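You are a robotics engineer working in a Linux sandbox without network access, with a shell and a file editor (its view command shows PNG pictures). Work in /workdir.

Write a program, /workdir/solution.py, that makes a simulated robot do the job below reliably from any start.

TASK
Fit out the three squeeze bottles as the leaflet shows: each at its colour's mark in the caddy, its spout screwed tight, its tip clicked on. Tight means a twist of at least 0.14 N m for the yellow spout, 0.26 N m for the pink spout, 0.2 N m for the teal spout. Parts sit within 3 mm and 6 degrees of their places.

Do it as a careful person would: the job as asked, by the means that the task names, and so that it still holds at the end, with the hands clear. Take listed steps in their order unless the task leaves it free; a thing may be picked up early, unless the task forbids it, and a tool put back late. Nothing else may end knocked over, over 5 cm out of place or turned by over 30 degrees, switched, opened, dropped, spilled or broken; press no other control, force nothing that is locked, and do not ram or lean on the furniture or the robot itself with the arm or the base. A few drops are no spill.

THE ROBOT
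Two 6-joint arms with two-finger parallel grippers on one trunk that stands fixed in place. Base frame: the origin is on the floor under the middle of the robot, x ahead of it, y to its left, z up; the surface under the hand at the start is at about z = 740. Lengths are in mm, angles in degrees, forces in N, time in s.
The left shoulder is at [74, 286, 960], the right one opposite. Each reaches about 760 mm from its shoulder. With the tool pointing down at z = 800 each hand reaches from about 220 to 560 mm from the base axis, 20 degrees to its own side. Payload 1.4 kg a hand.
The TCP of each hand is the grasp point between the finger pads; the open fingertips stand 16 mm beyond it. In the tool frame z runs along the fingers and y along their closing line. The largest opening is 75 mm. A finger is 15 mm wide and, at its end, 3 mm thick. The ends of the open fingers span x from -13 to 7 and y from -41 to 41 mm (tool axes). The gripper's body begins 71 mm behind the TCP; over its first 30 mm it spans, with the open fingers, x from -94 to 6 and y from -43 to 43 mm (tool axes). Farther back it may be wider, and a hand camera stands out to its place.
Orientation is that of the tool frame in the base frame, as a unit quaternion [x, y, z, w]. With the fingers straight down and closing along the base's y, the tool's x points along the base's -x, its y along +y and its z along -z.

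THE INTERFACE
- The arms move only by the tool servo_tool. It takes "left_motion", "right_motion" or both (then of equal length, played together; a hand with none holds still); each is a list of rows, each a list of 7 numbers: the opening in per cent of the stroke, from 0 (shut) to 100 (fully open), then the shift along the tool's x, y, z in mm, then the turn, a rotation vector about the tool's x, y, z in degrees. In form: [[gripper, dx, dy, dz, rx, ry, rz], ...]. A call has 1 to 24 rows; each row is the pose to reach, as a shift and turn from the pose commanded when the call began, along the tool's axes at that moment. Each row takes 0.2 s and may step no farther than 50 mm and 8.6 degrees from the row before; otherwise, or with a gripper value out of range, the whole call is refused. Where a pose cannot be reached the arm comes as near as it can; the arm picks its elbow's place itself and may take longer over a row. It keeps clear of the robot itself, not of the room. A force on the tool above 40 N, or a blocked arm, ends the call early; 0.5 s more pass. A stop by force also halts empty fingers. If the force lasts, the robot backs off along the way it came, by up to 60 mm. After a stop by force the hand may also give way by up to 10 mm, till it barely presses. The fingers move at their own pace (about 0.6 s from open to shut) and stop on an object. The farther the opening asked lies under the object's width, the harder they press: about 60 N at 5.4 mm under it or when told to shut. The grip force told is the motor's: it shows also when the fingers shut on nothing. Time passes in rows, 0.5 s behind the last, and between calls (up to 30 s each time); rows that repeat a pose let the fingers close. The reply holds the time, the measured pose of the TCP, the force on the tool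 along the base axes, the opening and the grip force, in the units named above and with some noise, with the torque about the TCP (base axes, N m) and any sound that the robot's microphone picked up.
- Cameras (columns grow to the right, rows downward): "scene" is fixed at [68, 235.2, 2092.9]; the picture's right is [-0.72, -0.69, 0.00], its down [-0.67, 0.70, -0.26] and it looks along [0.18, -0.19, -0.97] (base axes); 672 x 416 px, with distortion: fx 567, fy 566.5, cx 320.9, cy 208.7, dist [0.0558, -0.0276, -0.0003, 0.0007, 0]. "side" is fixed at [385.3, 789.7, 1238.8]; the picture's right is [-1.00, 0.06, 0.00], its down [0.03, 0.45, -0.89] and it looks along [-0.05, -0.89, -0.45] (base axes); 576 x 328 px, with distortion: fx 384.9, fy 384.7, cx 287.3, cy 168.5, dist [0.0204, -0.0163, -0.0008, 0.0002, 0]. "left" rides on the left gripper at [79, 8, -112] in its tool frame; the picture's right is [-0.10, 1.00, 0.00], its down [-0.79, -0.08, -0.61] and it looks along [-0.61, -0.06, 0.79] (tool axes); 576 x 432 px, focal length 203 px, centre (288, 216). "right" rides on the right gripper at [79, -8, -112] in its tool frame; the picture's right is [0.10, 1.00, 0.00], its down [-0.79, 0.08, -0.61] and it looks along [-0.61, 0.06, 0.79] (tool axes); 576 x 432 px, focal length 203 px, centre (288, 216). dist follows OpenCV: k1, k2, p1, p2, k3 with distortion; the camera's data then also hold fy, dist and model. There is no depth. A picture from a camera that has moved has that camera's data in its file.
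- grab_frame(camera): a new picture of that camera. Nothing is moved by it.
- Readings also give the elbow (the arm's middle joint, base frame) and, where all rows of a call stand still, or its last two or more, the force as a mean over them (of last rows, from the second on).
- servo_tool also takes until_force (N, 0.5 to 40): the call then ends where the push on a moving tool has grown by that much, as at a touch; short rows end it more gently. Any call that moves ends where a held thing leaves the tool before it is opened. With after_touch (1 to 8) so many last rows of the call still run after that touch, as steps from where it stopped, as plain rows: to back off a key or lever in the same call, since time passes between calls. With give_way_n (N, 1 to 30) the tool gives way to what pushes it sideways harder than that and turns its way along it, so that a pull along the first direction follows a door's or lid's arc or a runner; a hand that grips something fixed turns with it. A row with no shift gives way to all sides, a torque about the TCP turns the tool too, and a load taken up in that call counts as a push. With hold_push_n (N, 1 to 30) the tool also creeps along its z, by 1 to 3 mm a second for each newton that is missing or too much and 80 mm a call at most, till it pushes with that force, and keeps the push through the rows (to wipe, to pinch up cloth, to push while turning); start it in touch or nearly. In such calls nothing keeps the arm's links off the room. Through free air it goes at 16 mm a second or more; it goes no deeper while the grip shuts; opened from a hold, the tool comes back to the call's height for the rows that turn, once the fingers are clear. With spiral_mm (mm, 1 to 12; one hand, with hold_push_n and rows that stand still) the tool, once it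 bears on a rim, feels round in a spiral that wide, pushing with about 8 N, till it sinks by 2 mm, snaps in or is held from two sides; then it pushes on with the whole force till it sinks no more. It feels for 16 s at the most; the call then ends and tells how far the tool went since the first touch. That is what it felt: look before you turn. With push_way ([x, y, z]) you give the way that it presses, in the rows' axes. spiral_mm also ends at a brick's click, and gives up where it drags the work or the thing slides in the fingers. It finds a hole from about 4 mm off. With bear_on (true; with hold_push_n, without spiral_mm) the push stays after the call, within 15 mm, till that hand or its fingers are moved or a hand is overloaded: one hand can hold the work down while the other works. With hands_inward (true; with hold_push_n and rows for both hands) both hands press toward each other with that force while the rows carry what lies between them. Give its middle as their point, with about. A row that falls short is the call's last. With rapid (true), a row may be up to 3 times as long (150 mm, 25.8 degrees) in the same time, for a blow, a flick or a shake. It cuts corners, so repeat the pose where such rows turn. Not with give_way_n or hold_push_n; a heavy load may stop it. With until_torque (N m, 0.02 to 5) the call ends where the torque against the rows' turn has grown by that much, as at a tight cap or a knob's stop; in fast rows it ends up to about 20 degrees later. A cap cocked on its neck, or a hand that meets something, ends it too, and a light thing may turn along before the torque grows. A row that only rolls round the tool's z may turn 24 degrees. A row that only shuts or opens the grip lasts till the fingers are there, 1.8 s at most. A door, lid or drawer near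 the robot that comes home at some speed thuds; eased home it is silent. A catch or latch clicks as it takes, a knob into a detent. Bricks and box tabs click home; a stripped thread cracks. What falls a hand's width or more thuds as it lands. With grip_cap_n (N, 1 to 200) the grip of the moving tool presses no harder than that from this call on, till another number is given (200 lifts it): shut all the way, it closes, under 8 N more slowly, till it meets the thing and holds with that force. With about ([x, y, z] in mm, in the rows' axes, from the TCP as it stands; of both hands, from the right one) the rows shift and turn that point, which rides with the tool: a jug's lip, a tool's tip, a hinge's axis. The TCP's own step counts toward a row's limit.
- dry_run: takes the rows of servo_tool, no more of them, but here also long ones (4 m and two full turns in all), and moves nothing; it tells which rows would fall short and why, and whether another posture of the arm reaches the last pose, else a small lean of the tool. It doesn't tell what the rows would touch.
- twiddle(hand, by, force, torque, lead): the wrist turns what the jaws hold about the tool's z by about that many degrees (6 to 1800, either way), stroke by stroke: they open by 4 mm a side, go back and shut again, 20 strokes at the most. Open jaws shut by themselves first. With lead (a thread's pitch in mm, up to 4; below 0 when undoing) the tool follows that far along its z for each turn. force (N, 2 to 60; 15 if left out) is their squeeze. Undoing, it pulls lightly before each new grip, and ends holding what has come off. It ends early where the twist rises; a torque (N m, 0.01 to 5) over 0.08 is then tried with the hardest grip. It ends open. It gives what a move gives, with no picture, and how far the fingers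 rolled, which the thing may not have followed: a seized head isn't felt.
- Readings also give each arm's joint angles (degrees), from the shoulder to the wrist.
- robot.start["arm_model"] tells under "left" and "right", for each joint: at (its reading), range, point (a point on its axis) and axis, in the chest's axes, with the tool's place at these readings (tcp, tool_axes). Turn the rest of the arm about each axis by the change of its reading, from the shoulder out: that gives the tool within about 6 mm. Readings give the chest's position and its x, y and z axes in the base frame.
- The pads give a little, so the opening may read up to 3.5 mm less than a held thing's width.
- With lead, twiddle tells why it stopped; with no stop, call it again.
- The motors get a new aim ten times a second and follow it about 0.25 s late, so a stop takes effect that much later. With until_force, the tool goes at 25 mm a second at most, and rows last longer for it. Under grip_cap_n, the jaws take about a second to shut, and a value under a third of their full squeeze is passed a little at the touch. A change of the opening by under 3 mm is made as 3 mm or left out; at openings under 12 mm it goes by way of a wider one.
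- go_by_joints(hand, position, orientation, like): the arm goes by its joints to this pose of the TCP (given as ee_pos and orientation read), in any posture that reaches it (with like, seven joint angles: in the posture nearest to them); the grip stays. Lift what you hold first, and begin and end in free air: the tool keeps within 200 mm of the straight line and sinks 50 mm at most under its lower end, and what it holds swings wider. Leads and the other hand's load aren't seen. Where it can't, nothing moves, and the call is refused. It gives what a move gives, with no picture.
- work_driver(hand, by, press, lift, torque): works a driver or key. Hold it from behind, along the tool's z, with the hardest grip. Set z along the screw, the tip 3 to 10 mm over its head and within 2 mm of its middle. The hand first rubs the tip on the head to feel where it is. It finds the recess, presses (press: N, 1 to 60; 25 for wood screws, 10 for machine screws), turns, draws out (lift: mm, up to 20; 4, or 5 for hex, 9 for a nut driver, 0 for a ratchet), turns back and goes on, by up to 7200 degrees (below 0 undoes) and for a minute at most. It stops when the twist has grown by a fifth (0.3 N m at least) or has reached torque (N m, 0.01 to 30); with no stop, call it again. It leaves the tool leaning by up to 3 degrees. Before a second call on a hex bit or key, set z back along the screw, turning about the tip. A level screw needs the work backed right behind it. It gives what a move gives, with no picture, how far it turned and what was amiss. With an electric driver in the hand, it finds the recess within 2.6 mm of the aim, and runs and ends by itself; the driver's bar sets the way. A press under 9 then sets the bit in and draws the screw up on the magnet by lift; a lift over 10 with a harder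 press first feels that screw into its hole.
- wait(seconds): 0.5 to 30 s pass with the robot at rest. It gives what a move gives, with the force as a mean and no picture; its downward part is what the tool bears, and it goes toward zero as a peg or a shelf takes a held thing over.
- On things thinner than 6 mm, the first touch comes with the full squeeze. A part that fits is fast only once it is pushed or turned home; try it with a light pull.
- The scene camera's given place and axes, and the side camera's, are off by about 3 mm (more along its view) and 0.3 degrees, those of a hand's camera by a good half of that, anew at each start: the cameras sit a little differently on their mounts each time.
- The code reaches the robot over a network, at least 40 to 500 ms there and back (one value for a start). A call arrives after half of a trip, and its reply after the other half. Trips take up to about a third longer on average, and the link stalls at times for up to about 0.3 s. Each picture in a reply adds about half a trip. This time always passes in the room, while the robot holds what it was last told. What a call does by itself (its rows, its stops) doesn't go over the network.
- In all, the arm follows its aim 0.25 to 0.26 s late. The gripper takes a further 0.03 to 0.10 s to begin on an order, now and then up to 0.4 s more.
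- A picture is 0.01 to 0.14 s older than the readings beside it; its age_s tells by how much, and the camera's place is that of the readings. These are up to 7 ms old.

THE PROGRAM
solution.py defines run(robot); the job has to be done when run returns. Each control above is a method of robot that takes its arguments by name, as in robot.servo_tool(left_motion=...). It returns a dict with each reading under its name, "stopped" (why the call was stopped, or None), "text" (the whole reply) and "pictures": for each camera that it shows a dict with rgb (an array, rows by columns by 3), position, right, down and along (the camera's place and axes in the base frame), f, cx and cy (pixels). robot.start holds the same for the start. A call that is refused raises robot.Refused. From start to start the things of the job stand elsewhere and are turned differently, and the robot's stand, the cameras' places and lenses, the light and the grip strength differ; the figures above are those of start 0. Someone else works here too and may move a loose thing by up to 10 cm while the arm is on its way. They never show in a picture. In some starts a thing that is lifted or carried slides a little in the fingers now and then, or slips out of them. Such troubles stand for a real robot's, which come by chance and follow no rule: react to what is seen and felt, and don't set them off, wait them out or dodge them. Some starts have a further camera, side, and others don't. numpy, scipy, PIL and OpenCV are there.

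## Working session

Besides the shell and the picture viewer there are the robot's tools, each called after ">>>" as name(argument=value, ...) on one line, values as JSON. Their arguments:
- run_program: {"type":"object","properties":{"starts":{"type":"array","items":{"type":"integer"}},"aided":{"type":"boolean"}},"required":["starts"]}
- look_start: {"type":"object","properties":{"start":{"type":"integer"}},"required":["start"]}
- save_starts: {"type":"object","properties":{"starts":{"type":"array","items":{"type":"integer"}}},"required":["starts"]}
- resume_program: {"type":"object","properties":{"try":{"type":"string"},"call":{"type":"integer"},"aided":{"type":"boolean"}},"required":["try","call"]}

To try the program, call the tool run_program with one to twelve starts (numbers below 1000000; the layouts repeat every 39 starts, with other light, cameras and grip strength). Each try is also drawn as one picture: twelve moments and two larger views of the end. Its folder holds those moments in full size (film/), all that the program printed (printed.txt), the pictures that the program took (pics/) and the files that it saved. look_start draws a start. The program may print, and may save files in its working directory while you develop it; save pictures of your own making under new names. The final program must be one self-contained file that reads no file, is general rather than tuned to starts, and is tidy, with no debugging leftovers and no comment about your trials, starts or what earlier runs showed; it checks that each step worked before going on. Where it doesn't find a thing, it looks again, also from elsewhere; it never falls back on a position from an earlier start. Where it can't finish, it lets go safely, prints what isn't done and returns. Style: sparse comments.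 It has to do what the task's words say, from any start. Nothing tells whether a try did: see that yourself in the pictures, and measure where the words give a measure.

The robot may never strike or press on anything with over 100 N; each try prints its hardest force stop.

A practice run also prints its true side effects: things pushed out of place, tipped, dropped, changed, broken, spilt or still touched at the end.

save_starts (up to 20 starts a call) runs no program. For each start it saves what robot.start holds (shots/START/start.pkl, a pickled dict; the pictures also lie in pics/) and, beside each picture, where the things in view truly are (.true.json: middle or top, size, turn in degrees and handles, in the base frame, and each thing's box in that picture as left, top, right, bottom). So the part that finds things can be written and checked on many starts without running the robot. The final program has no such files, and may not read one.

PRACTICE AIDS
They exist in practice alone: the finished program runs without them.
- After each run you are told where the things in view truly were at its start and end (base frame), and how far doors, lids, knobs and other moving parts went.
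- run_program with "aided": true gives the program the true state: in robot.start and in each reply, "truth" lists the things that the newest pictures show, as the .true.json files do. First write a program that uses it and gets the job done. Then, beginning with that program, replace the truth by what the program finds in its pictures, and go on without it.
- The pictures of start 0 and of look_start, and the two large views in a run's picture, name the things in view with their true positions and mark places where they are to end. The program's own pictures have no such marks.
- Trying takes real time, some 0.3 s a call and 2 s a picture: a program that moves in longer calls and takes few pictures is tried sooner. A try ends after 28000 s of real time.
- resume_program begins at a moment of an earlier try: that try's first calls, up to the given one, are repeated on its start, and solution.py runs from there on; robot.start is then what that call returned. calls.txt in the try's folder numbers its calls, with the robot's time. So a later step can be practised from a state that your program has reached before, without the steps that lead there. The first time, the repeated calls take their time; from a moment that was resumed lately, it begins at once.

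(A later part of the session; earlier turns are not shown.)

```bash
cd /workdir/dev; cat src/k_fit.py src/l_run.py
```

```text
# ---------------------------------------------------------------- fitting

THREAD, TWIST_MARGIN = 500, 0.21
PRESSING_GRIP, PRESSING_OPENING, PUSHES = (12, 0, 9), 24.0, (7, 13, 17, 21, 25, 29)
ASIDES = [(0, 0), (0, 0), (1.3, 0), (-1.3, 0), (0, 1.2), (0, -1.2), (2.6, 0), (-2.6, 0)]


def upright_near(start, firmness, tilt=0.004):
    """What is expected of a part that stands upright near start; firmness weighs its shift from there."""
    return lambda T: np.r_[(T[:3, 3] - start[:3, 3]) @ firmness, T[:2, 2] / tilt]


def fit_upright(shot, part, start):
    """Fits a part that stands upright at a known height."""
    return fit_part(part, start, [shot], upright_near(start, np.diag([0.5, 0.5, 10])), (5, 3, 2, 1.5), 0.1)


def measure_fitted(world, shot, colour):
    """Measures where a bottle and its spout stand; if they are far off, the whole caddy has shifted."""
    stack = [part for part in (world.parts[colour, shape] for shape in HANDLING) if part.on_caddy is not None]
    for i, part in enumerate(stack[:2]):
        if showing(shot, part, part.T)[0] < 0.25:
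            continue
        T, share = fit_upright(shot, part, part.T)
        if share < 0.25:
            T, share = max((T, share), fit_upright(shot, part, nearby(shot, part, (3, 7, 12))), key=lambda fit: fit[1])
        shift = (T[:3, 3] - part.T[:3, 3]) * [1, 1, 0]
        note('fitted', part, share, confirmed([shot], part, T), shift)
        if share > 0.2 and norm((T[:3, 3] - seat_of(world, part)[:3, 3])[:2]) < 4:
            for each in stack[i:]:
                world.fix(each, shifted(each.T, shift))
        elif share > 0.4:
            world.shift_caddy(shift)
            note('caddy shifted', shift)
        world.note_solids(shot)


def lookouts(world, holder, tool):
    """Two postures in which the free hand's camera sees the held part and the one under it from different sides."""
    arm, part, found = world.other(holder), holder.held, []
    bodies = [holder.body(), holder.body(holder.solve(tool))]
    ways = itertools.product((160, 200, 250, 320), (8, 18, 30, 42), (0, 20, -20, 38, -38), (0, 18))
    ways = sorted((far / 200 + abs(slope - 18) / 60 + abs(skew) / 150 + dip / 200, far, slope, skew, dip)
                  for far, slope, skew, dip in ways)
    for heading in range(0, 360, 15):
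        for cost, far, slope, skew, dip in ways:
            R = attitude(heading + skew, 52 - slope + dip)
            T = pose(R, part.point(0) - far * direction(90 + slope, heading) - R @ arm.camera[:3, 3])
            a = arm.solve(T)
            if leeway(a) > 4 and all(world.gap(arm, a, opening=75, beside=body) > 22 for body in bodies):
                shot = world.foresee(arm, T)
                seen = min(in_view(shot, each, *outline(shot, each.shape, each.T)[:2]).mean()
                           for each in (part, world.under(part)))
                if seen > 0.15:
                    found.append((cost + 0.5 / seen, heading, a))
                    break
    pairs = [(p[0] + q[0] + 2 / (abs(np.sin(rad(p[1] - q[1]))) + 0.01) + norm(p[2] - q[2]) / 4, p, q)
             for p, q in itertools.combinations(found, 2)]
    for _, p, q in sorted(pairs, key=lambda pair: pair[0])[:6]:
        if arm.route(arm.joints, p[2], 7) and arm.route(p[2], q[2], 7):
            note('lookouts', p[:2], q[:2], [f[1] for f in found], desc(arm.tool(p[2])), desc(arm.tool(q[2])))
            return [p[2], q[2]]
    note('few lookouts', len(found))
    return next(([a] for _, _, a in by_cost(found)[:4] if arm.route(arm.joints, a, 7)), [])


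def measure_over(world, holder, postures):
    """Measures the held part against the one under it, in pictures of both hands."""
    part, arm = holder.held, world.other(holder)
    under, shots = world.under(part), [world.look(holder)]
    measure_held(shots[0])
    if part.shape is BOTTLE:
        return
    for a in sorted(postures, key=lambda a: norm(a - arm.joints)):
        arm.opening = 75.0
        if np.abs(a - arm.joints).max() < rad(5) or arm.travel(a):
            shots.append(world.look(arm))
    for shot in shots:
        firmness = np.c_[np.eye(3) / 3, unit(under.middle - shot.eye) / 0.3]
        T, _ = fit_part(under, under.T, [shot], upright_near(under.T, firmness), (6, 4, 2, 1.5), 0.05)
        note('  under', _, T[:3, 3] - under.T[:3, 3])
        shot.T = shifted(shot.T, under.T[:3, 3] - T[:3, 3])
        world.note_solids(shot)

    def fitted(start):
        def prior(T):
            return np.r_[(T[:3, 3] - start[:3, 3]) / 3, (T[:3, 2] - start[:3, 2]) / 0.06]

        doubts = [1.0] + [0.05] * len(shots[1:]) if shots[1:] else 0.05
        return fit_part(part, start, shots, prior, (6, 4, 2.5, 1.5, 1.5), doubts)

    T, share = fitted(part.T)
    old = part.T  # dev
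    if share < 0.4 and shots[1:]:
        depths = [shifted(part.T, mm * unit(part.middle - shots[0].eye)) for mm in range(-21, 22, 3)]
        other = fitted(max(depths, key=lambda T: sum(overlap(shot, part, T) for shot in shots[1:])))
        note('  depth', share, other[1], other[0][:3, 3] - T[:3, 3])
        if other[1] > share + 0.05:
            T, share = other
    note('  over', share, T[:3, 3] - old[:3, 3], angle(T[:3, 2], old[:3, 2]), 'tilt', angle(T[:3, 2], UP), T[:3, 3] - under.T[:3, 3], truth(part), truth(under), 'call', len(REC[0].log))
    if share > 0.2:
        holder.grasp, part.T = inv(holder.tool()) @ T, T
    world.last_shots = [s.T for s in shots]  # dev


def at_rim(arm, tool, seat, slant, out, depth):
    """The tool's pose with the held part slanted toward the arm's side, so far out and with its low edge so deep.

    At the end of the arm's reach the part also leans along the arm, by as little as will do."""
    across = unit(cross(UP, seat[:3, 3] - arm_base(arm.hand)))
    height = HANDLING[arm.held.shape].entry + SPOUT_BORE * np.sin(rad(abs(slant))) - depth
    foot = seat[:3, 3] + across * np.sign(slant) * out + UP * height
    tools = [tool_for(arm, pose(rot(across * rad(lean)) @ rot(cross(UP, across) * rad(slant)), foot), tool)
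             for lean in (0, 3, -3, 6, -6, 9, -9)]
    return next((T for T in tools if leeway(arm.solve(lifted(T, 8))) > 3), tools[0])


def best_slant(world, arm, tool):
    """A spout has little play on its neck: it is hooked over it at a slant, where the arm can do that."""
    part, seat = arm.held, seat_of(world, arm.held)

    def room(slant):
        tools = [at_rim(arm, tool, seat, slant, out, depth) for out, depth in ((3, -9), (-4, 6))]
        return (min(room_at(world, arm, tools, (part, world.under(part)), arm.width, 3.0), 12)
                + leeway(arm.solve(at_rim(arm, tool, seat, slant, 0, 0))) / 10)

    for size in (16, 11) if part.shape is SPOUT else ():
        rooms = {slant: room(slant) for slant in (size, -size)}
        if max(rooms.values()) > 3:
            return max(rooms, key=rooms.get)
    return 0


def nudge(arm, joint, way, mm):
    """Moves the held part's foot so far along a way by one joint alone, which friction cannot lead astray."""
    point = arm.grasp[:3, 3] if arm.held else PAD_MIDDLE
    step = np.eye(6)[joint] * mm / (arm.levers(arm.joints, point)[:3, joint] @ way)
    shares = np.linspace(0, 1, int(abs(mm) / 2.5) + 2)[1:]
    arm.follow([arm.joints + step * share for share in shares], rest=2, learn=False)


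def line_up(world, arm, tool, postures, slant, aside):
    """Brings the held part over the rim, so that the shoulder alone lowers it to where it goes in; gives that pose."""
    part = arm.held
    for _ in range(4):
        measure_over(world, arm, postures)
        foot, seat = arm.grasp[:3, 3], shifted(seat_of(world, part), [*aside, 0])
        goal = at_rim(arm, tool, seat, slant, 3, 2 if slant else 0)
        swing = unit(arm.levers(arm.joints, foot)[:3, 1])
        over = shifted(goal, swing * 7 / swing[2])
        off, askew = norm(apply(over, foot) - part.point(0)), angle(over[:3, :3] @ arm.grasp[:3, 2], part.axis)
        if askew > 2.5 or off > 6:
            arm.line(over, 5, partly=True)
        miss = arm.settle(over, 0.8 if slant else 0.4, foot, swing, 0.15)
        note('  off', off, askew, miss)
        if off < (9 if slant else 4) and askew < 6 and miss < (1.3 if slant else 0.8):
            break
    return goal


def holds_fast(world, arm, part, rise):
    """Lifts a gripped part off its place; if the one under it comes along, lowers both again and tells so."""
    start = arm.tool()
    arm.line(lifted(start, rise), 4, partly=True)
    short = start[2, 3] + rise - arm.tool()[2, 3]
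    if short > 5:
        nudge(arm, 1, UP, short)
    if part.shape is BOTTLE:
        return False
    under = world.under(part)
    raised = shifted(under.T, arm.tool()[:3, 3] - start[:3, 3])
    shots = [world.locate(world.snap(each)) for each in world.arms.values()]
    gains = [overlap(shot, under, raised) - overlap(shot, under, under.T)
             for shot in shots if showing(shot, under, under.T)[0] > 0.1]
    note('pulled', np.array(gains) * 10, truth(under), truth(part))
    if sum(gains) < 0.05:
        return False
    arm.line(start, 4, partly=True)
    return True


def dip_onto(world, arm, tool, postures, slant, aside):
    """One try at putting the held part on; tells whether it went down."""
    part, entry = arm.held, HANDLING[arm.held.shape].entry
    goal = line_up(world, arm, tool, postures, slant, aside)
    seat = shifted(seat_of(world, part), [*aside, 0])
    above = lambda: part.T[2, 3] - seat[2, 3]
    astray = lambda: norm((part.T[:3, 3] - seat[:3, 3])[:2])
    rim = (goal @ arm.grasp)[2, 3] - seat[2, 3]
    if slant:
        for _ in range(3):
            if above() > rim:
                nudge(arm, 1, -UP, above() - rim + 1)
        note('  hooked', above() - rim, (part.T[:3, 3] - seat[:3, 3])[:2], truth(part), truth(world.under(part)))
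        nudge(arm, 0, -unit(part.axis * [1, 1, 0]), 7)
        note('  swept', above() - rim, (part.T[:3, 3] - seat[:3, 3])[:2], truth(part), truth(world.under(part)))
        nudge(arm, 1, -UP, 3)
        arm.line(at_rim(arm, tool, seat, np.sign(slant) * 0.1, -1.5, entry + 1), 2, partly=True)
    elif part.shape is BOTTLE:
        nudge(arm, 1, -UP, above() - rim + 3)
        for height in 17, 0.5:
            if astray() < 4.5:
                arm.line(lifted(arm.tool(), height - above()), 4, partly=True)
    else:
        nudge(arm, 1, -UP, above() + 1)
    if 1.5 < above() < entry - 1 and astray() < 6:
        arm.bear(2, 3, 0)
    note('  dipped', above(), (part.T[:3, 3] - seat[:3, 3])[:2])
    world.loosen('caddy', 1.5, 1)
    if postures:
        measure_over(world, arm, [world.other(arm).joints])
        seat = seat_of(world, part)
    note('put', part, 'slant', slant, 'left', above(), (part.T[:3, 3] - seat[:3, 3])[:2], truth(part), truth(world.under(part)))
    return above() < min(0.67 * entry, 14) and astray() < 5 or holds_fast(world, arm, part, max(entry + 7 - above(), 9))


def put_on(world, grasp, tool):
    """Puts the held part in its place, and tries again where it comes to rest on the rim."""
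    arm, part = grasp.arm, grasp.arm.held
    go(world, arm, lifted(tool, HANDLING[part.shape].entry + 12))
    slant = best_slant(world, arm, tool)
    if slant:
        arm.line(at_rim(arm, tool, seat_of(world, part), slant, 3, -9), 5, partly=True)
    postures = [] if part.shape is BOTTLE else lookouts(world, arm, tool)
    if not any(dip_onto(world, arm, tool, postures, slant, aside) for aside in ASIDES):
        raise Trouble(f'the {part} does not go on')


def leave(world, grasp):
    """Lets go of a part that is in its place."""
    arm, part = grasp.arm, grasp.arm.held
    arm.held, part.done = None, part.shape is BOTTLE
    world.fix(part, seat_of(world, part))
    arm.release(grasp.width + 9, HANDLING[part.shape].approach)
    measure_fitted(world, world.look(arm), part.colour)
    note('left', part, truth(part))


def turned(arm, T, part, degrees, step=7.0):
    """Joint angles for turning the tool from T clockwise about a part's axis."""
    S = pose(np.eye(3), part.T[:3, 3] - T[:3, 1] * local(T, part.T[:3, 3])[1])
    path = [arm.solve(S @ pose(rz(-rad(d)), [0, 0, 0]) @ inv(S) @ T)
            for d in np.linspace(0, degrees, int(abs(degrees) / step) + 2)]
    return list(itertools.takewhile(lambda a: leeway(a) > 0, path))


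def reach_for(world, grasp, part, heading, opening, approach):
    """Brings the open fingers around a part that is in the caddy."""
    def sight(shot):
        if shot:
            measure_fitted(world, shot, part.colour)
        return grasp.tool(plumb(part), heading)

    grasp.arm.opening = opening
    close_in(world, grasp.arm, sight, grasp.point, approach)


def grip_fitted(grasp, part, force):
    width = grasp.arm.grip(0, grip_cap_n=force)
    grasp.arm.steadies = part
    if not grasp.width - 5 < width < grasp.width + 3:
        raise Trouble(f'the grip missed the {part}')


def turn_back(stroke, spout, heading):
    """Opens the fingers and turns them from a heading back to the stroke's start."""
    arm = stroke.grasp.arm
    arm.grip(TURNING_OPENING)
    tools = [stroke.grasp.tool(plumb(spout), h)
             for h in np.linspace(heading, stroke.start, int((stroke.start - heading) / 8) + 2)]
    arm.follow([a for a in map(arm.solve, tools[1:]) if leeway(a) > 0])
    arm.settle(tools[-1], 1.5, stroke.grasp.point, tries=2)


def spin_on(world, spout):
    """Turns a spout down its thread; pressed into its hole, the bottle stays put till the spout seats."""
    strokes = by_cost(best_stroke(world, arm, spout) for arm in world.arms.values())
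    if not strokes:
        raise Trouble(f'no hand can turn the {spout}')
    stroke = strokes[0]
    arm, bottle = stroke.grasp.arm, world.under(spout)
    note('stroke', arm.hand, stroke.grasp.lean, stroke.start, stroke.span)
    reach_for(world, stroke.grasp, spout, stroke.start, TURNING_OPENING, HANDLING[SPOUT].approach)
    while True:
        grip_fitted(stroke.grasp, spout, 45)
        path = turned(arm, arm.tool(), spout, stroke.span)
        arm.follow(path[:1] * 2 + path, rest=2, learn=False, press=np.minimum(np.arange(1, len(path) + 3) * 4, 10))
        arm.bear(5, 0)
        spout.turn += stroke.span
        world.fix(spout, lifted(bottle.T, max(HANDLING[SPOUT].seat - spout.turn / 120, HANDLING[SPOUT].home)))
        note('spun', spout.turn, arm.width, apply(arm.tool(), stroke.grasp.point) - spout.point(stroke.grasp.height))
        if spout.turn >= THREAD:
            break
        turn_back(stroke, spout, stroke.start - stroke.span)
    arm.release(TURNING_OPENING, HANDLING[SPOUT].approach)
    world.loosen('caddy', 3, 2)
    measure_fitted(world, world.look(arm), spout.colour)
    note('spun on', truth(spout), truth(bottle))


def twist_felt(world):
    """The twist about the upright that both hands feel."""
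    return min(abs(arm.reading('ft_torque')[2]) for arm in world.arms.values())


def tighten(world, spout):
    """One hand holds the bottle while the other turns the spout, till both feel well over its twist."""
    slack, pairing = 0.0, best_pairing(world, spout.colour)
    if not pairing:
        slack, pairing = 2.5, best_pairing(world, spout.colour, 2.5)
    if not pairing:
        raise Trouble(f'the hands cannot both get at the {spout}')
    bottle, stroke, goal = world.under(spout), pairing.stroke, TWIST[spout.colour] + TWIST_MARGIN
    holder, arm = pairing.grasp.arm, stroke.grasp.arm
    note('PAIR', spout.colour, slack, pairing.cost, holder.hand, pairing.heading, pairing.grasp.lean, stroke.grasp.lean, stroke.start, stroke.span)
    reach_for(world, pairing.grasp, bottle, pairing.heading, HOLD_OPENING - 2 * slack, HOLD_APPROACH)
    grip_fitted(pairing.grasp, bottle, 35)
    reach_for(world, stroke.grasp, spout, stroke.start, TURNING_OPENING - 2 * slack, HANDLING[SPOUT].approach)
    for _ in range(int(THREAD / stroke.span) + 3):
        grip_fitted(stroke.grasp, spout, 60)
        path, twist = turned(arm, arm.tool(), spout, stroke.span, 3.0), 0.0
        while path and twist < goal:
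            count = int((goal - twist) / 0.07) + 1
            arm.follow(path[:count], rest=2, learn=False)
            path, twist = path[count:], twist_felt(world)
            note('  twist', twist, arm.reading('ft_torque')[2], holder.reading('ft_torque')[2], len(path))
        arm.bear(0)
        if twist >= goal:
            break
        turn_back(stroke, spout, stroke.start - stroke.span)
    arm.release(TURNING_OPENING - 2 * slack, HANDLING[SPOUT].approach)
    arm.park()
    holder.release(HOLD_OPENING - 2 * slack, HOLD_APPROACH)
    world.loosen('caddy', 3, 2)
    shot = world.look(holder)
    measure_fitted(world, shot, spout.colour)
    T, share = fit_part(spout, spout.T, [shot], upright_near(spout.T, np.diag([2, 2, 1 / 6]), 0.02),
                        (8, 5, 3, 2, 1.5), 0.05)
    note('tightened', twist, share, T[2, 3] - spout.T[2, 3], truth(spout), truth(bottle))
    if twist < goal or share > 0.3 and T[2, 3] - spout.T[2, 3] > 3:
        spout.turn = 0.0
        raise Trouble(f'the {spout} does not come tight')


def best_press(world, tip):
    """The grasp and tool's pose by which a tip is best pushed home, or None."""
    options = []
    for arm, lean in itertools.product(world.arms.values(), (0, 10, 20, 30, 40)):
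        grasp = Grasp(arm, TIP, lean, PRESSING_GRIP)
        found = best_tool(world, grasp, tip, plumb(tip), range(0, 360, 10), 5, -6.0, 5.0)
        if found:
            options.append((found[0] + lean / 30, grasp, bearing(found[1][:3, 1]) - 90))
    return min(options, key=lambda o: o[0], default=None)


def click_on(world, tip):
    """Grips a tip from above and pushes harder and harder till it snaps in; one that will not is taken off again."""
    press = best_press(world, tip)
    if not press:
        raise Trouble(f'no hand can push the {tip} home')
    _, grasp, heading = press
    arm = grasp.arm
    reach_for(world, grasp, tip, heading, PRESSING_OPENING, HANDLING[TIP].approach)
    grip_fitted(grasp, tip, 60)
    note('PRESS', arm.hand, grasp.lean, heading, truth(tip), truth(world.under(tip)))
    for push in PUSHES:
        arm.bear(push - 3, push)
        if tip.snapped:
            break
    arm.bear(push / 2, 0)
    note('pressed', push, tip.snapped, truth(tip), truth(world.under(tip)))
    hold = inv(arm.tool()) @ tip.T
    if not (tip.snapped or holds_fast(world, arm, tip, 13)):
        tip.forget()
        arm.held, arm.grasp, arm.steadies, tip.T = tip, hold, None, arm.tool() @ hold
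        raise Trouble(f'the {tip} does not click on')
    arm.release(PRESSING_OPENING, HANDLING[TIP].approach)
    world.fix(tip, home_of(world, tip))


# ---------------------------------------------------------------- the job

ROUNDS = 24


def carry_out(planner, move, onward):
    world, part = planner.world, planner.part
    part.moves += 1
    part.failed.append(move.grasp)
    describe(world, part, move, move.last)
    try:
        take(world, part, move.grasp, move.pick)
    except Shifted:
        note('SHIFTED', part)
        return
    planned = move  # dev
    move = planner.amended(move, as_held(move.grasp.arm), onward)
    if not move:
        raise Trouble(f'the {part} has swung in the fingers')
    if move is not planned: describe(world, part, move._replace(pick=planned.pick), move.last)
    if move.last:
        put_on(world, move.grasp, move.place)
        leave(world, move.grasp)
    else:
        set_down(world, move.grasp, move.place)
    part.failed.pop()


def teeters(world, part):
    """Tells whether a part lies on the board's very edge, where a jolt could send it rolling."""
    belly = part.point(part.shape.sections[0][-1, 0] / 2)
    beyond = (np.abs(local(world.places['board'], belly)) - BOARD_HALF)[:2].max()
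    return abs(part.tilt - 90) < 15 and abs(beyond) < 3 and belly[2] - part.shape.radius > BOARD_TOP - 3


def clear_away(world, station):
    """Sets aside what teeters, and then what is in the way at a station; tells whether anything was moved."""
    world.reserved, moves = station.reserved(), sum(part.moves for part in world.parts.values())
    for part in sorted(world.loose(), key=lambda part: not teeters(world, part)) * 2:
        if (part.moves < 4 and station.covers(part)
                or part.moves < 2 and (teeters(world, part) or station.in_the_way(part))):
            if not part.ends_known:
                find_open_end(world, part)
            planner, onward = Planner(world, part), station.planner(part)
            move = planner.way_out(onward)
            if move:
                carry_out(planner, move, onward)
    return sum(part.moves for part in world.parts.values()) > moves


def make_room(world):
    """Chooses where the caddy is worked at, clears what is in the way there and brings the caddy."""
    for _ in range(4):
        station = world.station = world.station or choose_station(world)
        while clear_away(world, station) and not station.reached:
            survey(world)
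        if station.reached:
            return
        world.station = None
        carry = not any(map(station.covers, world.loose())) and best_carry(world, station.C)
        if carry:
            move_caddy(world, *carry[1:])
            world.carried_to.append(station.C)
    raise Trouble('the caddy cannot be brought to where both hands can work')


def advance(world, waiting):
    """Makes one move with one of these parts."""
    for odd, part in itertools.product((False, True), sorted(waiting, key=lambda part: part.moves // 3)):
        if part.T is None or part.moves > 8:
            continue
        if not part.ends_known:
            find_open_end(world, part)
        planner = Planner(world, part)
        move = planner.next_move(odd)
        if move:
            return carry_out(planner, move, planner)
    raise Trouble(f'no way to take the {waiting[0]}')


def work(world):
    """Goes on with the job from where it stands, in the leaflet's order."""
    if not world.marks_read:
        raise Trouble('the marks on the caddy cannot be read')
    make_room(world)
    for shape, finish in (BOTTLE, None), (SPOUT, tighten), (TIP, click_on):
        stage_mark(world, shape)
        parts = [part for part in world.parts.values() if part.shape is shape and not part.done]
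        while waiting := [part for part in parts if part.on_caddy is None]:
            advance(world, waiting)
        for part in parts:
            if shape is SPOUT and part.turn < THREAD:
                spin_on(world, part)
            if finish and not part.snapped:
                finish(world, part)
            part.done = True


def put_away(world, arm):
    """Sets down what a hand holds, at rest if there is a way, else as it lies in the fingers."""
    part = arm.held
    if supported(world, part) and norm(part.point(0) - seat_of(world, part)[:3, 3]) < 12:
        if part.shape is BOTTLE or holds_fast(world, arm, part, 12):
            return leave(world, as_held(arm))
    arm.line(lifted(arm.tool(), 20), 6, partly=True)
    move = Planner(world, part).detour([Move(0.0, as_held(arm))], None)
    if move:
        return set_down(world, move.grasp, move.place)
    spots = free_spots(world, part, [arm.hand], 8)
    for lean, spot, heading in itertools.product((0, 20, -20), spots, range(-90, 91, 30)):
        tool = grounded(world, arm, pose(attitude(heading, lean), np.r_[spot, TABLE]))
        if room_at(world, arm, (tool, lifted(tool, 25)), (part, 'floor'), arm.width + 8) > ROOM:
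            go(world, arm, lifted(tool, 25))
            arm.line(tool, 5)
            arm.held = None
            part.forget()
            return arm.release(arm.width + 10, 50)
    raise Trouble(f'no place to set the {part} down')


def let_go(world):
    """Frees both hands, the upper one first."""
    for arm in sorted(world.arms.values(), key=lambda arm: -arm.tool()[2, 3]):
        if arm.held and arm.grip(0) > 4:
            put_away(world, arm)
        elif arm.held or arm.steadies:
            if arm.held:
                arm.held.forget()
            arm.held = None
            arm.release(arm.width + 12, 45)
        elif world.gap(arm, arm.joints) < 15:
            arm.line(backed(arm.tool(), 40), 7, partly=True)


def attempt(step, *arguments):
    """Carries out a step; gives what went wrong in it, or None."""
    try:
        step(*arguments)
    except Exception as trouble:
        print('Trouble:', trouble)
        trouble_mark(trouble)
        return repr(trouble)
    return None


def go_on(world):
    """Frees the hands, checks the whole scene and does what is left to do."""
    let_go(world)
    survey(world)
    world.finished = all(part.done for part in world.parts.values())
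    if not world.finished:
        work(world)


def run(robot):
    world, troubles = World(robot), []
    while not world.finished and len(troubles) < ROUNDS and (len(troubles) < 5 or len(set(troubles[-5:])) > 1):
        troubles.append(attempt(go_on, world))
    for _ in range(3):
        if not attempt(let_go, world):
            break
    for arm in world.arms.values():
        attempt(arm.park)
    undone = [str(part) for part in world.parts.values() if not part.done]
    print('Not done: ' + ', '.join(undone) if undone else 'All three bottles are fitted out.')
```

```bash
cd /workdir/dev; cat src/c_pictures.py; cat t83.py
```

```text
# ---------------------------------------------------------------- pictures

RED, BLUE, GREY, WOOD, TINT = np.array([[1, 0, 0], [0, 0, 1], [-1, 0, 1], [1.5, 0, -1], [-1, 2, -1]], np.float32)
COLOUR = {'yellow': np.array([0.8, 0.59, 0.08]), 'pink': np.array([0.88, 0.2, 0.42]),
          'teal': np.array([0.12, 0.66, 0.72])}


class Shot:
    """A hand camera's picture with the place that it was taken from."""

    def __init__(self, picture):
        self.rgb = cv2.GaussianBlur(picture['rgb'].astype(np.float32), (0, 0), 0.6)
        U, _, V = np.linalg.svd(np.array([picture['right'], picture['down'], picture['along']]).T)
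        self.T = pose(U @ V, picture['position'])
        self.f, self.centre = picture['f'], np.array([picture['cx'], picture['cy']]) - 0.5
        self.size = np.array(self.rgb.shape[1::-1])
        self.covered = np.zeros(self.rgb.shape[:2], np.uint8)
        self.solids, self.boxes, self.masks, self.found = [], [], {}, {}
        self.lit = (self.rgb.sum(2) > 55).astype(np.uint8)
        self.faintest = np.clip(4 * np.median(np.abs((self.rgb[::4, 2::4] - self.rgb[::4, :-2:4]) @ TINT)), 3.5, 9)

    @property
    def eye(self):
        return self.T[:3, 3]

    def project(self, P):
        c = local(self.T, P)
        return self.centre + self.f * c[..., :2] / np.maximum(c[..., 2:], 1.0)

    def ray(self, uv):
        return unit(self.T[:3, :3] @ np.r_[(uv - self.centre) / self.f, 1])

    def slope(self, P, normal):
        """Pixels that each point's image moves along its normal for a millimetre along each base axis."""
        c = local(self.T, P)
        return np.c_[normal, -(normal * c[:, :2]).sum(1) / c[:, 2]] * self.f / c[:, 2:] @ self.T[:3, :3].T

    def sample(self, uv, image=None):
        uv = np.atleast_2d(uv).astype(np.float32)
        flat = uv if uv.ndim == 3 else uv[:, None]
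        values = cv2.remap(self.rgb if image is None else image, flat[..., 0], flat[..., 1], cv2.INTER_LINEAR,
                           borderMode=cv2.BORDER_REPLICATE)
        return values if uv.ndim == 3 else values[:, 0]

    def in_clear(self, uv):
        inside = ((uv > 1) & (uv < self.size - 2)).all(-1)
        at = np.clip(np.round(uv).astype(int), 0, self.size - 1)
        return inside & (self.covered[at[..., 1], at[..., 0]] == 0)

    def cover(self, pieces, rim):
        """Marks what the given convex pieces of the robot hide."""
        mask = np.zeros_like(self.covered)
        for P in pieces:
            P = P[local(self.T, P)[:, 2] > 8]
            if len(P) > 2:
                uv = np.clip(self.project(P), -3000, 3000).round().astype(np.int32)
                cv2.fillConvexPoly(mask, cv2.convexHull(uv), 1)
        self.covered |= cv2.dilate(mask, cv2.getStructuringElement(cv2.MORPH_ELLIPSE, (2 * rim + 1,) * 2))

    def sees(self, P, but=(), rim=1.5):
        """Tells for each point whether it is in the picture, with neither robot nor known thing before it."""
        seen = self.in_clear(self.project(P)) & (local(self.T, P)[:, 2] > 20)
        for name, T, low, high in self.boxes:
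            seen &= name in but or ~pierced(local(T, self.eye), local(T, P), low, high)
        for thing, T in self.solids:
            if thing in but or not seen.any():
                continue
            start, end = local(T, self.eye), local(T, P[seen])
            way = (end - start) / norm(end - start, axis=1, keepdims=True)
            middle, span = UP * thing.shape.length / 2, thing.shape.span
            along = way @ (middle - start)
            near = norm(start + way * along[:, None] - middle, axis=1) < span + rim
            if near.any():
                steps = np.minimum(along[near, None] + np.linspace(-span, span, 15),
                                   norm(end - start, axis=1)[near, None])
                gaps = thing.shape.distance((start + way[near, None] * steps[..., None]).reshape(-1, 3))
                near[near] = gaps.reshape(-1, 15).min(1) < rim
                seen[seen] = ~near
        return seen

    def normals(self, P, along, outward):
        uv = self.project(P)
        t, out = self.project(P + 0.1 * along) - uv, self.project(P + 0.1 * outward) - uv
        n = np.c_[t[:, 1], -t[:, 0]] / (norm(t, axis=1, keepdims=True) + 1e-9)
        return n * np.sign((n * out).sum(1))[:, None]

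    def edges(self, P, normal, weights, reach, least=12.0, shift=0.0):
        """Offsets along the normals to where the weighted colour falls off, and which of them were found."""
        if not len(P):
            return np.zeros(0), np.zeros(0, bool)
        steps = np.arange(-reach - 1.5, reach + 1.51, 0.5)
        uv = (self.project(P) + shift)[:, None] + steps[:, None] * normal[:, None]
        aside = normal[:, None, ::-1] * [0.9, -0.9]
        values = (sum(self.sample(uv + k * aside) for k in (-1, 0, 1)) * np.reshape(weights, (-1, 1, 3))).sum(2) / 3
        drop, steps = values[:, :-4] - values[:, 4:], steps[2:-2]
        score = drop * self.in_clear(uv[:, 2:-2]) * np.exp(-0.5 * (steps / reach) ** 2)
        k, i = score[:, 1:-1].argmax(1) + 1, np.arange(len(P))
        before, peak, after = drop[i, k - 1], drop[i, k], drop[i, k + 1]
        offset = steps[k] + 0.25 * (before - after) / np.minimum(before - 2 * peak + after, -1e-6)
        return offset, (peak > least) & (score[i, k] > 0) & (peak >= before) & (peak >= after)

    def against(self, colour, inner, outer):
        """Weights that bring out a colour at the inner pixels and are blind to what lies at the outer ones.

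        What is much darker than its background shows its edge better by brightness."""
        if not len(outer):
            return np.zeros((0, 3))
        behind = self.sample(outer)
        dark = self.sample(inner).sum(1) < 0.5 * behind.sum(1)
        behind = (behind + 10) / norm(behind + 10, axis=1, keepdims=True)
        weights = COLOUR[colour] - behind * (behind @ COLOUR[colour])[:, None]
        size = norm(weights, axis=1, keepdims=True).clip(0.1)
        return np.where(dark[:, None], -1 / 3, weights * np.minimum(0.7 / size ** 2, 2.45 / size))

    def colour_mask(self, colour):
        if not self.masks:
            total = self.rgb.sum(2) + 30
            tint, warmth = self.rgb @ TINT / total, self.rgb @ -GREY / total
            usable = self.lit > self.covered
            tint -= np.median(tint[usable][::7])
            found = {'yellow': (tint > 0.065) & (warmth > 0.25), 'pink': tint < -0.28,
                     'teal': (tint > 0.075) & (warmth < -0.05)}
            self.masks = {name: (mask & usable).astype(np.uint8) for name, mask in found.items()}
        return self.masks[colour]


def trust(residual, scale):
    return 1 / (1 + (residual / scale) ** 2) ** 2


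def polyline(corners, step):
    """Points along a level, anticlockwise outline, with their ways along it and out of it."""
    P, along = [], []
    for a, b in zip(corners, np.roll(corners, -1, 0)):
        n = max(int(norm(b - a) / step), 1)
        P.append(a + np.outer((np.arange(n) + 0.5) / n, b - a))
        along.append(np.tile(unit(b - a), (n, 1)))
    along = np.vstack(along)
    return np.vstack(P), along, cross(along, UP)


def outline(shot, shape, T):
    """Points of a part's outline in a picture, their outward normals there, and which lie on its coloured surface."""
    hulls = []
    for ring in shape.rings:
        P = apply(T, ring)
        uv = shot.project(P).astype(np.float32)
        order = cv2.convexHull(uv, returnPoints=False)[:, 0]
        hulls.append((P[order], uv[order]))
    points, normals = [], []
    for k, (P, uv) in enumerate(hulls):
        side = np.roll(uv, -1, 0) - uv
        length = norm(side, axis=1) + 1e-6
        ends = np.cumsum(length)
        at = np.linspace(0, ends[-1], int(np.clip(ends[-1] / 1.5, 16, 140)), endpoint=False)
        i = np.searchsorted(ends, at, side='right')
        share = ((at - ends[i] + length[i]) / length[i])[:, None]
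        Q, q = P[i] + share * (np.roll(P, -1, 0) - P)[i], uv[i] + share * side[i]
        free = np.ones(len(Q), bool)
        for _, other in hulls[:k] + hulls[k + 1:]:
            way = np.roll(other, -1, 0) - other
            out = np.c_[way[:, 1], -way[:, 0]] / (norm(way, axis=1, keepdims=True) + 1e-6)
            free &= (q @ out.T - (other * out).sum(1)).max(1) > 1
        points.append(Q[free])
        normals.append((np.c_[side[i, 1], -side[i, 0]] / length[i, None])[free])
    P, n = np.vstack(points), np.vstack(normals)
    if shape is not BOTTLE:
        return P, n, np.ones(len(P), bool)
    h = local(T, P)[:, 2]
    coloured = (h > LABEL[0]) & (h < LABEL[1])
    for height, sign in zip(LABEL, (-1, 1)):
        radial = circle(60) @ T[:3, :3].T
        rim = apply(T, UP * height) + radial * BOTTLE.radius
        front = ((shot.eye - rim) * radial).sum(1) > 0.2 * norm(shot.eye - rim, axis=1)
        P = np.vstack([P, rim[front]])
        n = np.vstack([n, shot.normals(rim[front], cross(radial[front], T[:3, 2]), sign * T[:3, 2])])
        coloured = np.r_[coloured, np.ones(front.sum(), bool)]
    return P, n, coloured


def paint(shot, shape, T, corner, size):
    """The coloured surface of a part, as it would show in a window of the picture."""
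    mask = np.zeros(size[::-1], np.uint8)
    for P in shape.coloured:
        uv = shot.project(apply(T, P)) - corner
        out = uv - uv.mean(0)
        uv = ((uv - 0.45 * out / (norm(out, axis=1, keepdims=True) + 1e-6)) * 8).round().astype(np.int32)
        cv2.fillConvexPoly(mask, cv2.convexHull(uv), 1, shift=3)
    h = local(T, shot.eye)[2]
    if shape is BOTTLE and not LABEL[0] < h < LABEL[1]:
        cv2.fillConvexPoly(mask, cv2.convexHull(uv[:16] if h < LABEL[0] else uv[16:]), 0, shift=3)
    return mask


def in_view(shot, part, P, n):
    """Which points of a part's outline are seen, and not against something of its own colour."""
    seen = shot.sees(P, but=(part,))
    for other, T in shot.solids:
        if other is not part and other.colour == part.colour and local(shot.T, T[:3, 3])[2] > 60 and len(P):
            seen &= shot.sample(shot.project(P) + 2 * n, paint(shot, other.shape, T, 0, shot.size)) == 0
    return seen


def showing(shot, part, T):
    """The share of a part's outline that is in view, how many pixels inside should show its colour, and how many do."""
    if local(shot.T, T[:3, 3])[2] < 60:
        return 0.0, 0, 0
    P, n, coloured = outline(shot, part.shape, T)
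    seen = in_view(shot, part, P, n)
    inside = (shot.project(P) - 2 * n)[seen & coloured]
    if len(inside):
        inside = inside[shot.sample(inside, cv2.erode(paint(shot, part.shape, T, 0, shot.size), np.ones((3, 3)))) > 0]
    return seen.mean(), len(inside), shot.sample(inside, shot.colour_mask(part.colour)).sum() if len(inside) else 0


def overlap(shot, part, T):
    """How well a part at T covers the patch of its colour there, from 0 to 1."""
    painted = paint(shot, part.shape, T, 0, shot.size)
    free = cv2.dilate(painted, np.ones((25, 25))) & (shot.lit > shot.covered)
    for other, place in shot.solids:
        if other is not part and other.colour == part.colour and local(shot.T, place[:3, 3])[2] > 60:
            free &= painted | 1 - cv2.dilate(paint(shot, other.shape, place, 0, shot.size), np.ones((3, 3)))
    mask = shot.colour_mask(part.colour)
    return (painted & mask & free).sum() / (((painted | mask) & free).sum() + 1)


def nearby(shot, part, radii):
    """Of the poses that far from a part's, the one that best covers its colour."""
    poses = [shifted(part.T, mm * way) for mm in radii for way in circle(2 * mm // 3 + 4)]
    return max(poses, key=lambda T: overlap(shot, part, T))


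def moved(T, twist, about):
    R = rot(twist[3:])
    return pose(R @ T[:3, :3], about + twist[:3] + R @ (T[:3, 3] - about))


def fit_part(part, T, shots, prior, reaches=(4, 2.5, 1.5, 1.5), doubt=0.7):
    """Moves a part's outline onto the edges in the pictures; gives its pose and the share of the outline found.

    Each picture may slip by as much as its camera's place is in doubt (mm)."""
    shape, count = part.shape, 6 + 2 * len(shots)
    slips, share = np.zeros(count - 6), 0.0
    stiffness = np.repeat([(norm(shot.eye - T[:3, 3]) / shot.f / d) ** 2
                           for shot, d in zip(shots, np.broadcast_to(doubt, len(shots)))], 2)
    for reach in reaches:
        middle = apply(T, UP * shape.length / 2)
        rows, offsets, weights, tried = [], [], [], 0.0
        for i, shot in enumerate(shots):
            P, n, coloured = outline(shot, shape, T)
            seen = in_view(shot, part, P, n)
            P, n, coloured = P[seen], n[seen], coloured[seen]
            slip = slips[2 * i:2 * i + 2]
            uv = shot.project(P) + slip
            contrast = shot.against(part.colour, uv - 2 * n, uv + (reach + 1) * n)
            offset, ok = shot.edges(P, n, np.where(coloured[:, None], contrast, BLUE), reach, shot.faintest, slip)
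            g, weight = shot.slope(P[ok], n[ok]), np.where(coloured, 2.0, 0.7)
            J = np.zeros((len(g), count))
            J[:, :6], J[:, 6 + 2 * i:8 + 2 * i] = np.c_[g, cross(P[ok] - middle, g)], n[ok]
            rows.append(J)
            offsets.append(offset[ok])
            weights.append(weight[ok])
            tried += weight.sum()
        J, offset, weight = np.vstack(rows), np.concatenate(offsets), np.concatenate(weights)
        base = prior(T)
        K = np.zeros((len(base), count))
        for j, nudge in enumerate(np.diag([0.01] * 3 + [0.001] * 3)):
            K[:, j] = (prior(moved(T, nudge, middle)) - base) / nudge[j]
        held_back = K.T @ K + np.diag(np.r_[[0.01] * 3, [10.0] * 3, stiffness])
        pull, step = K.T @ base + np.r_[np.zeros(6), stiffness * slips], np.zeros(count)
        for scale in (reach, reach / 2, reach / 2):
            w = weight * trust(J @ step - offset, scale)
            step = np.linalg.solve(J.T @ (J * w[:, None]) + held_back, J.T @ (w * offset) - pull)
        share = weight @ np.exp(-0.5 * ((J @ step - offset) / 0.7) ** 2) / max(tried, 24)
        step[3:6] -= T[:3, 2] * (step[3:6] @ T[:3, 2])
        T, slips = moved(T, step[:6], middle), slips + step[6:]
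    return T, share


def calibrate_mount(shot, opening):
    """The camera's place on the hand, from the fingers' outline in a picture whose pose is given in tool axes."""
    z = np.arange(13.0, -46, -1.0)
    edge = np.c_[np.full(len(z), FINGER_FRONT), np.interp(-z, -FINGER[:, 0], FINGER[:, 2]), z]
    P = np.vstack(both_fingers(edge, opening))
    along = np.vstack([np.gradient(side, axis=0) for side in both_fingers(edge, opening)])
    outward = np.sign(P * [0, 1, 0])
    ends = np.vstack(both_fingers(grid([FINGER_FRONT], [0.6, 1.0, 1.4, 1.8], [FINGER[0, 0] - 0.5]), opening))
    rail = grid([FINGER_FRONT], np.sign(shot.eye[1]) * np.arange(5, 26, 2), [-64])
    P = np.vstack([P, ends, rail])
    along = np.vstack([along, np.tile([0, 1.0, 0], (len(ends) + len(rail), 1))])
    outward = np.vstack([outward, np.tile(UP, (len(ends) + len(rail), 1))])
    given = shot.eye.copy()
    for reach in (10, 7, 4, 3, 2, 2):
        n = shot.normals(P, along, outward)
        offset, ok = shot.edges(P, n, -RED, reach, 8.0)
        J, shift = -shot.slope(P[ok], n[ok]), np.zeros(3)
        for scale in (reach, reach / 2):
            w = trust(J @ shift - offset[ok], scale)
            shift = np.linalg.solve(J.T @ (J * w[:, None]) + np.eye(3) / 3,
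                                    J.T @ (w * offset[ok]) + (given - shot.eye) / 3)
        shot.T = shifted(shot.T, shift)
    return shot.T
"""re-finding a filled caddy in logged surveys: t83.py part nparts"""
import glob
from replay import *
class One:
    Refused = Exception
    def grab_frame(s, camera): return s.r
def decode(r): return dict(r, pictures={c: dict(p, rgb=cv2.imdecode(p['rgb'], 1)) for c, p in r['pictures'].items()})
runs = sorted(glob.glob('/workdir/runs/02[89]_*') + glob.glob('/workdir/runs/03[235]_*'))[int(sys.argv[1])::int(sys.argv[2])]
for run in runs:
    try: L = [l for l in pickle.load(open(run + '/log.pkl', 'rb')) if isinstance(l[2], dict)]
    except Exception: continue
    groups = []
    for i, (n, k, r) in enumerate(L):
        if n == 'grab_frame' and '_state' in r:
            h = k['camera']; t = r['_state']['tools'][h][:3, 3] * [1, SIDE[h], 1]
            if min(norm(t - l[:3]) for l in LOOKOUTS) < 14:
                if groups and i - groups[-1][-1] < 7: groups[-1].append(i)
                else: groups.append([i])
    for g in groups:
        st = L[g[-1] + 1][2].get('_state') if g[-1] + 1 < len(L) else None
        if len(g) < 7 or not st or st['places']['caddy'] is None: continue
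        C = st['places']['caddy']
        inside = [c for c in HOLES if c + ' bottle' in st['parts'] and norm(st['parts'][c + ' bottle'][:3, 3] - apply(C, np.array([HOLES[c], 0, -10.]))) < 5]
        if not inside or (len(inside) == 3 and g is groups[-1] and hash(run) % 1): continue
        R = One(); R.start = decode(L[0][2]); w = World(R); w.errors[:] = st['errors']; w.spread *= 0.02
        w.places.update(st['places']); w.places['caddy'] = None
        shots = []
        for i in g:
            R.r = decode(L[i][2]); w.reply = {**w.reply, **[l[2] for l in L[:i] if l[0] != 'grab_frame'][-1]}
            shots.append(w.snap(w.arms[L[i][1]['camera']]))
        w.places['caddy'] = C
        for p in w.parts.values():
            T = st['parts'].get(str(p))
            if T is not None and p.colour in inside and norm((T[:3, 3] - st['parts'][p.colour + ' bottle'][:3, 3])[:2]) < 5: w.fix(p, T)
        rng = np.random.default_rng(g[0]); a = rng.uniform(0, 6.3)
        w.places['caddy'] = shifted(C, [70 * np.cos(a), 70 * np.sin(a), 0]) @ pose(rz(rng.uniform(-.4, .4)), [0, 0, 0]); w.update_parts()
        for s in shots: w.note_solids(s)
        NOTES.clear(); t0 = time.time(); find_caddy(w, shots); read = w.marks_read or w.read_marks(shots); D = w.places['caddy']
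        miss, turn = norm(D[:3, 3] - C[:3, 3]), (bearing(D[:3, 0]) - bearing(C[:3, 0]) + 180) % 360 - 180
        print('OK ' if miss < 4 and abs(turn) < 3 and read else 'BAD', run[-12:], g[0], len(inside), len(w.fitted()), 'miss %.1f turn %.1f' % (miss, turn), read, [n.split()[-2:] for n in NOTES], '%.0fs' % (time.time() - t0), flush=True)
```

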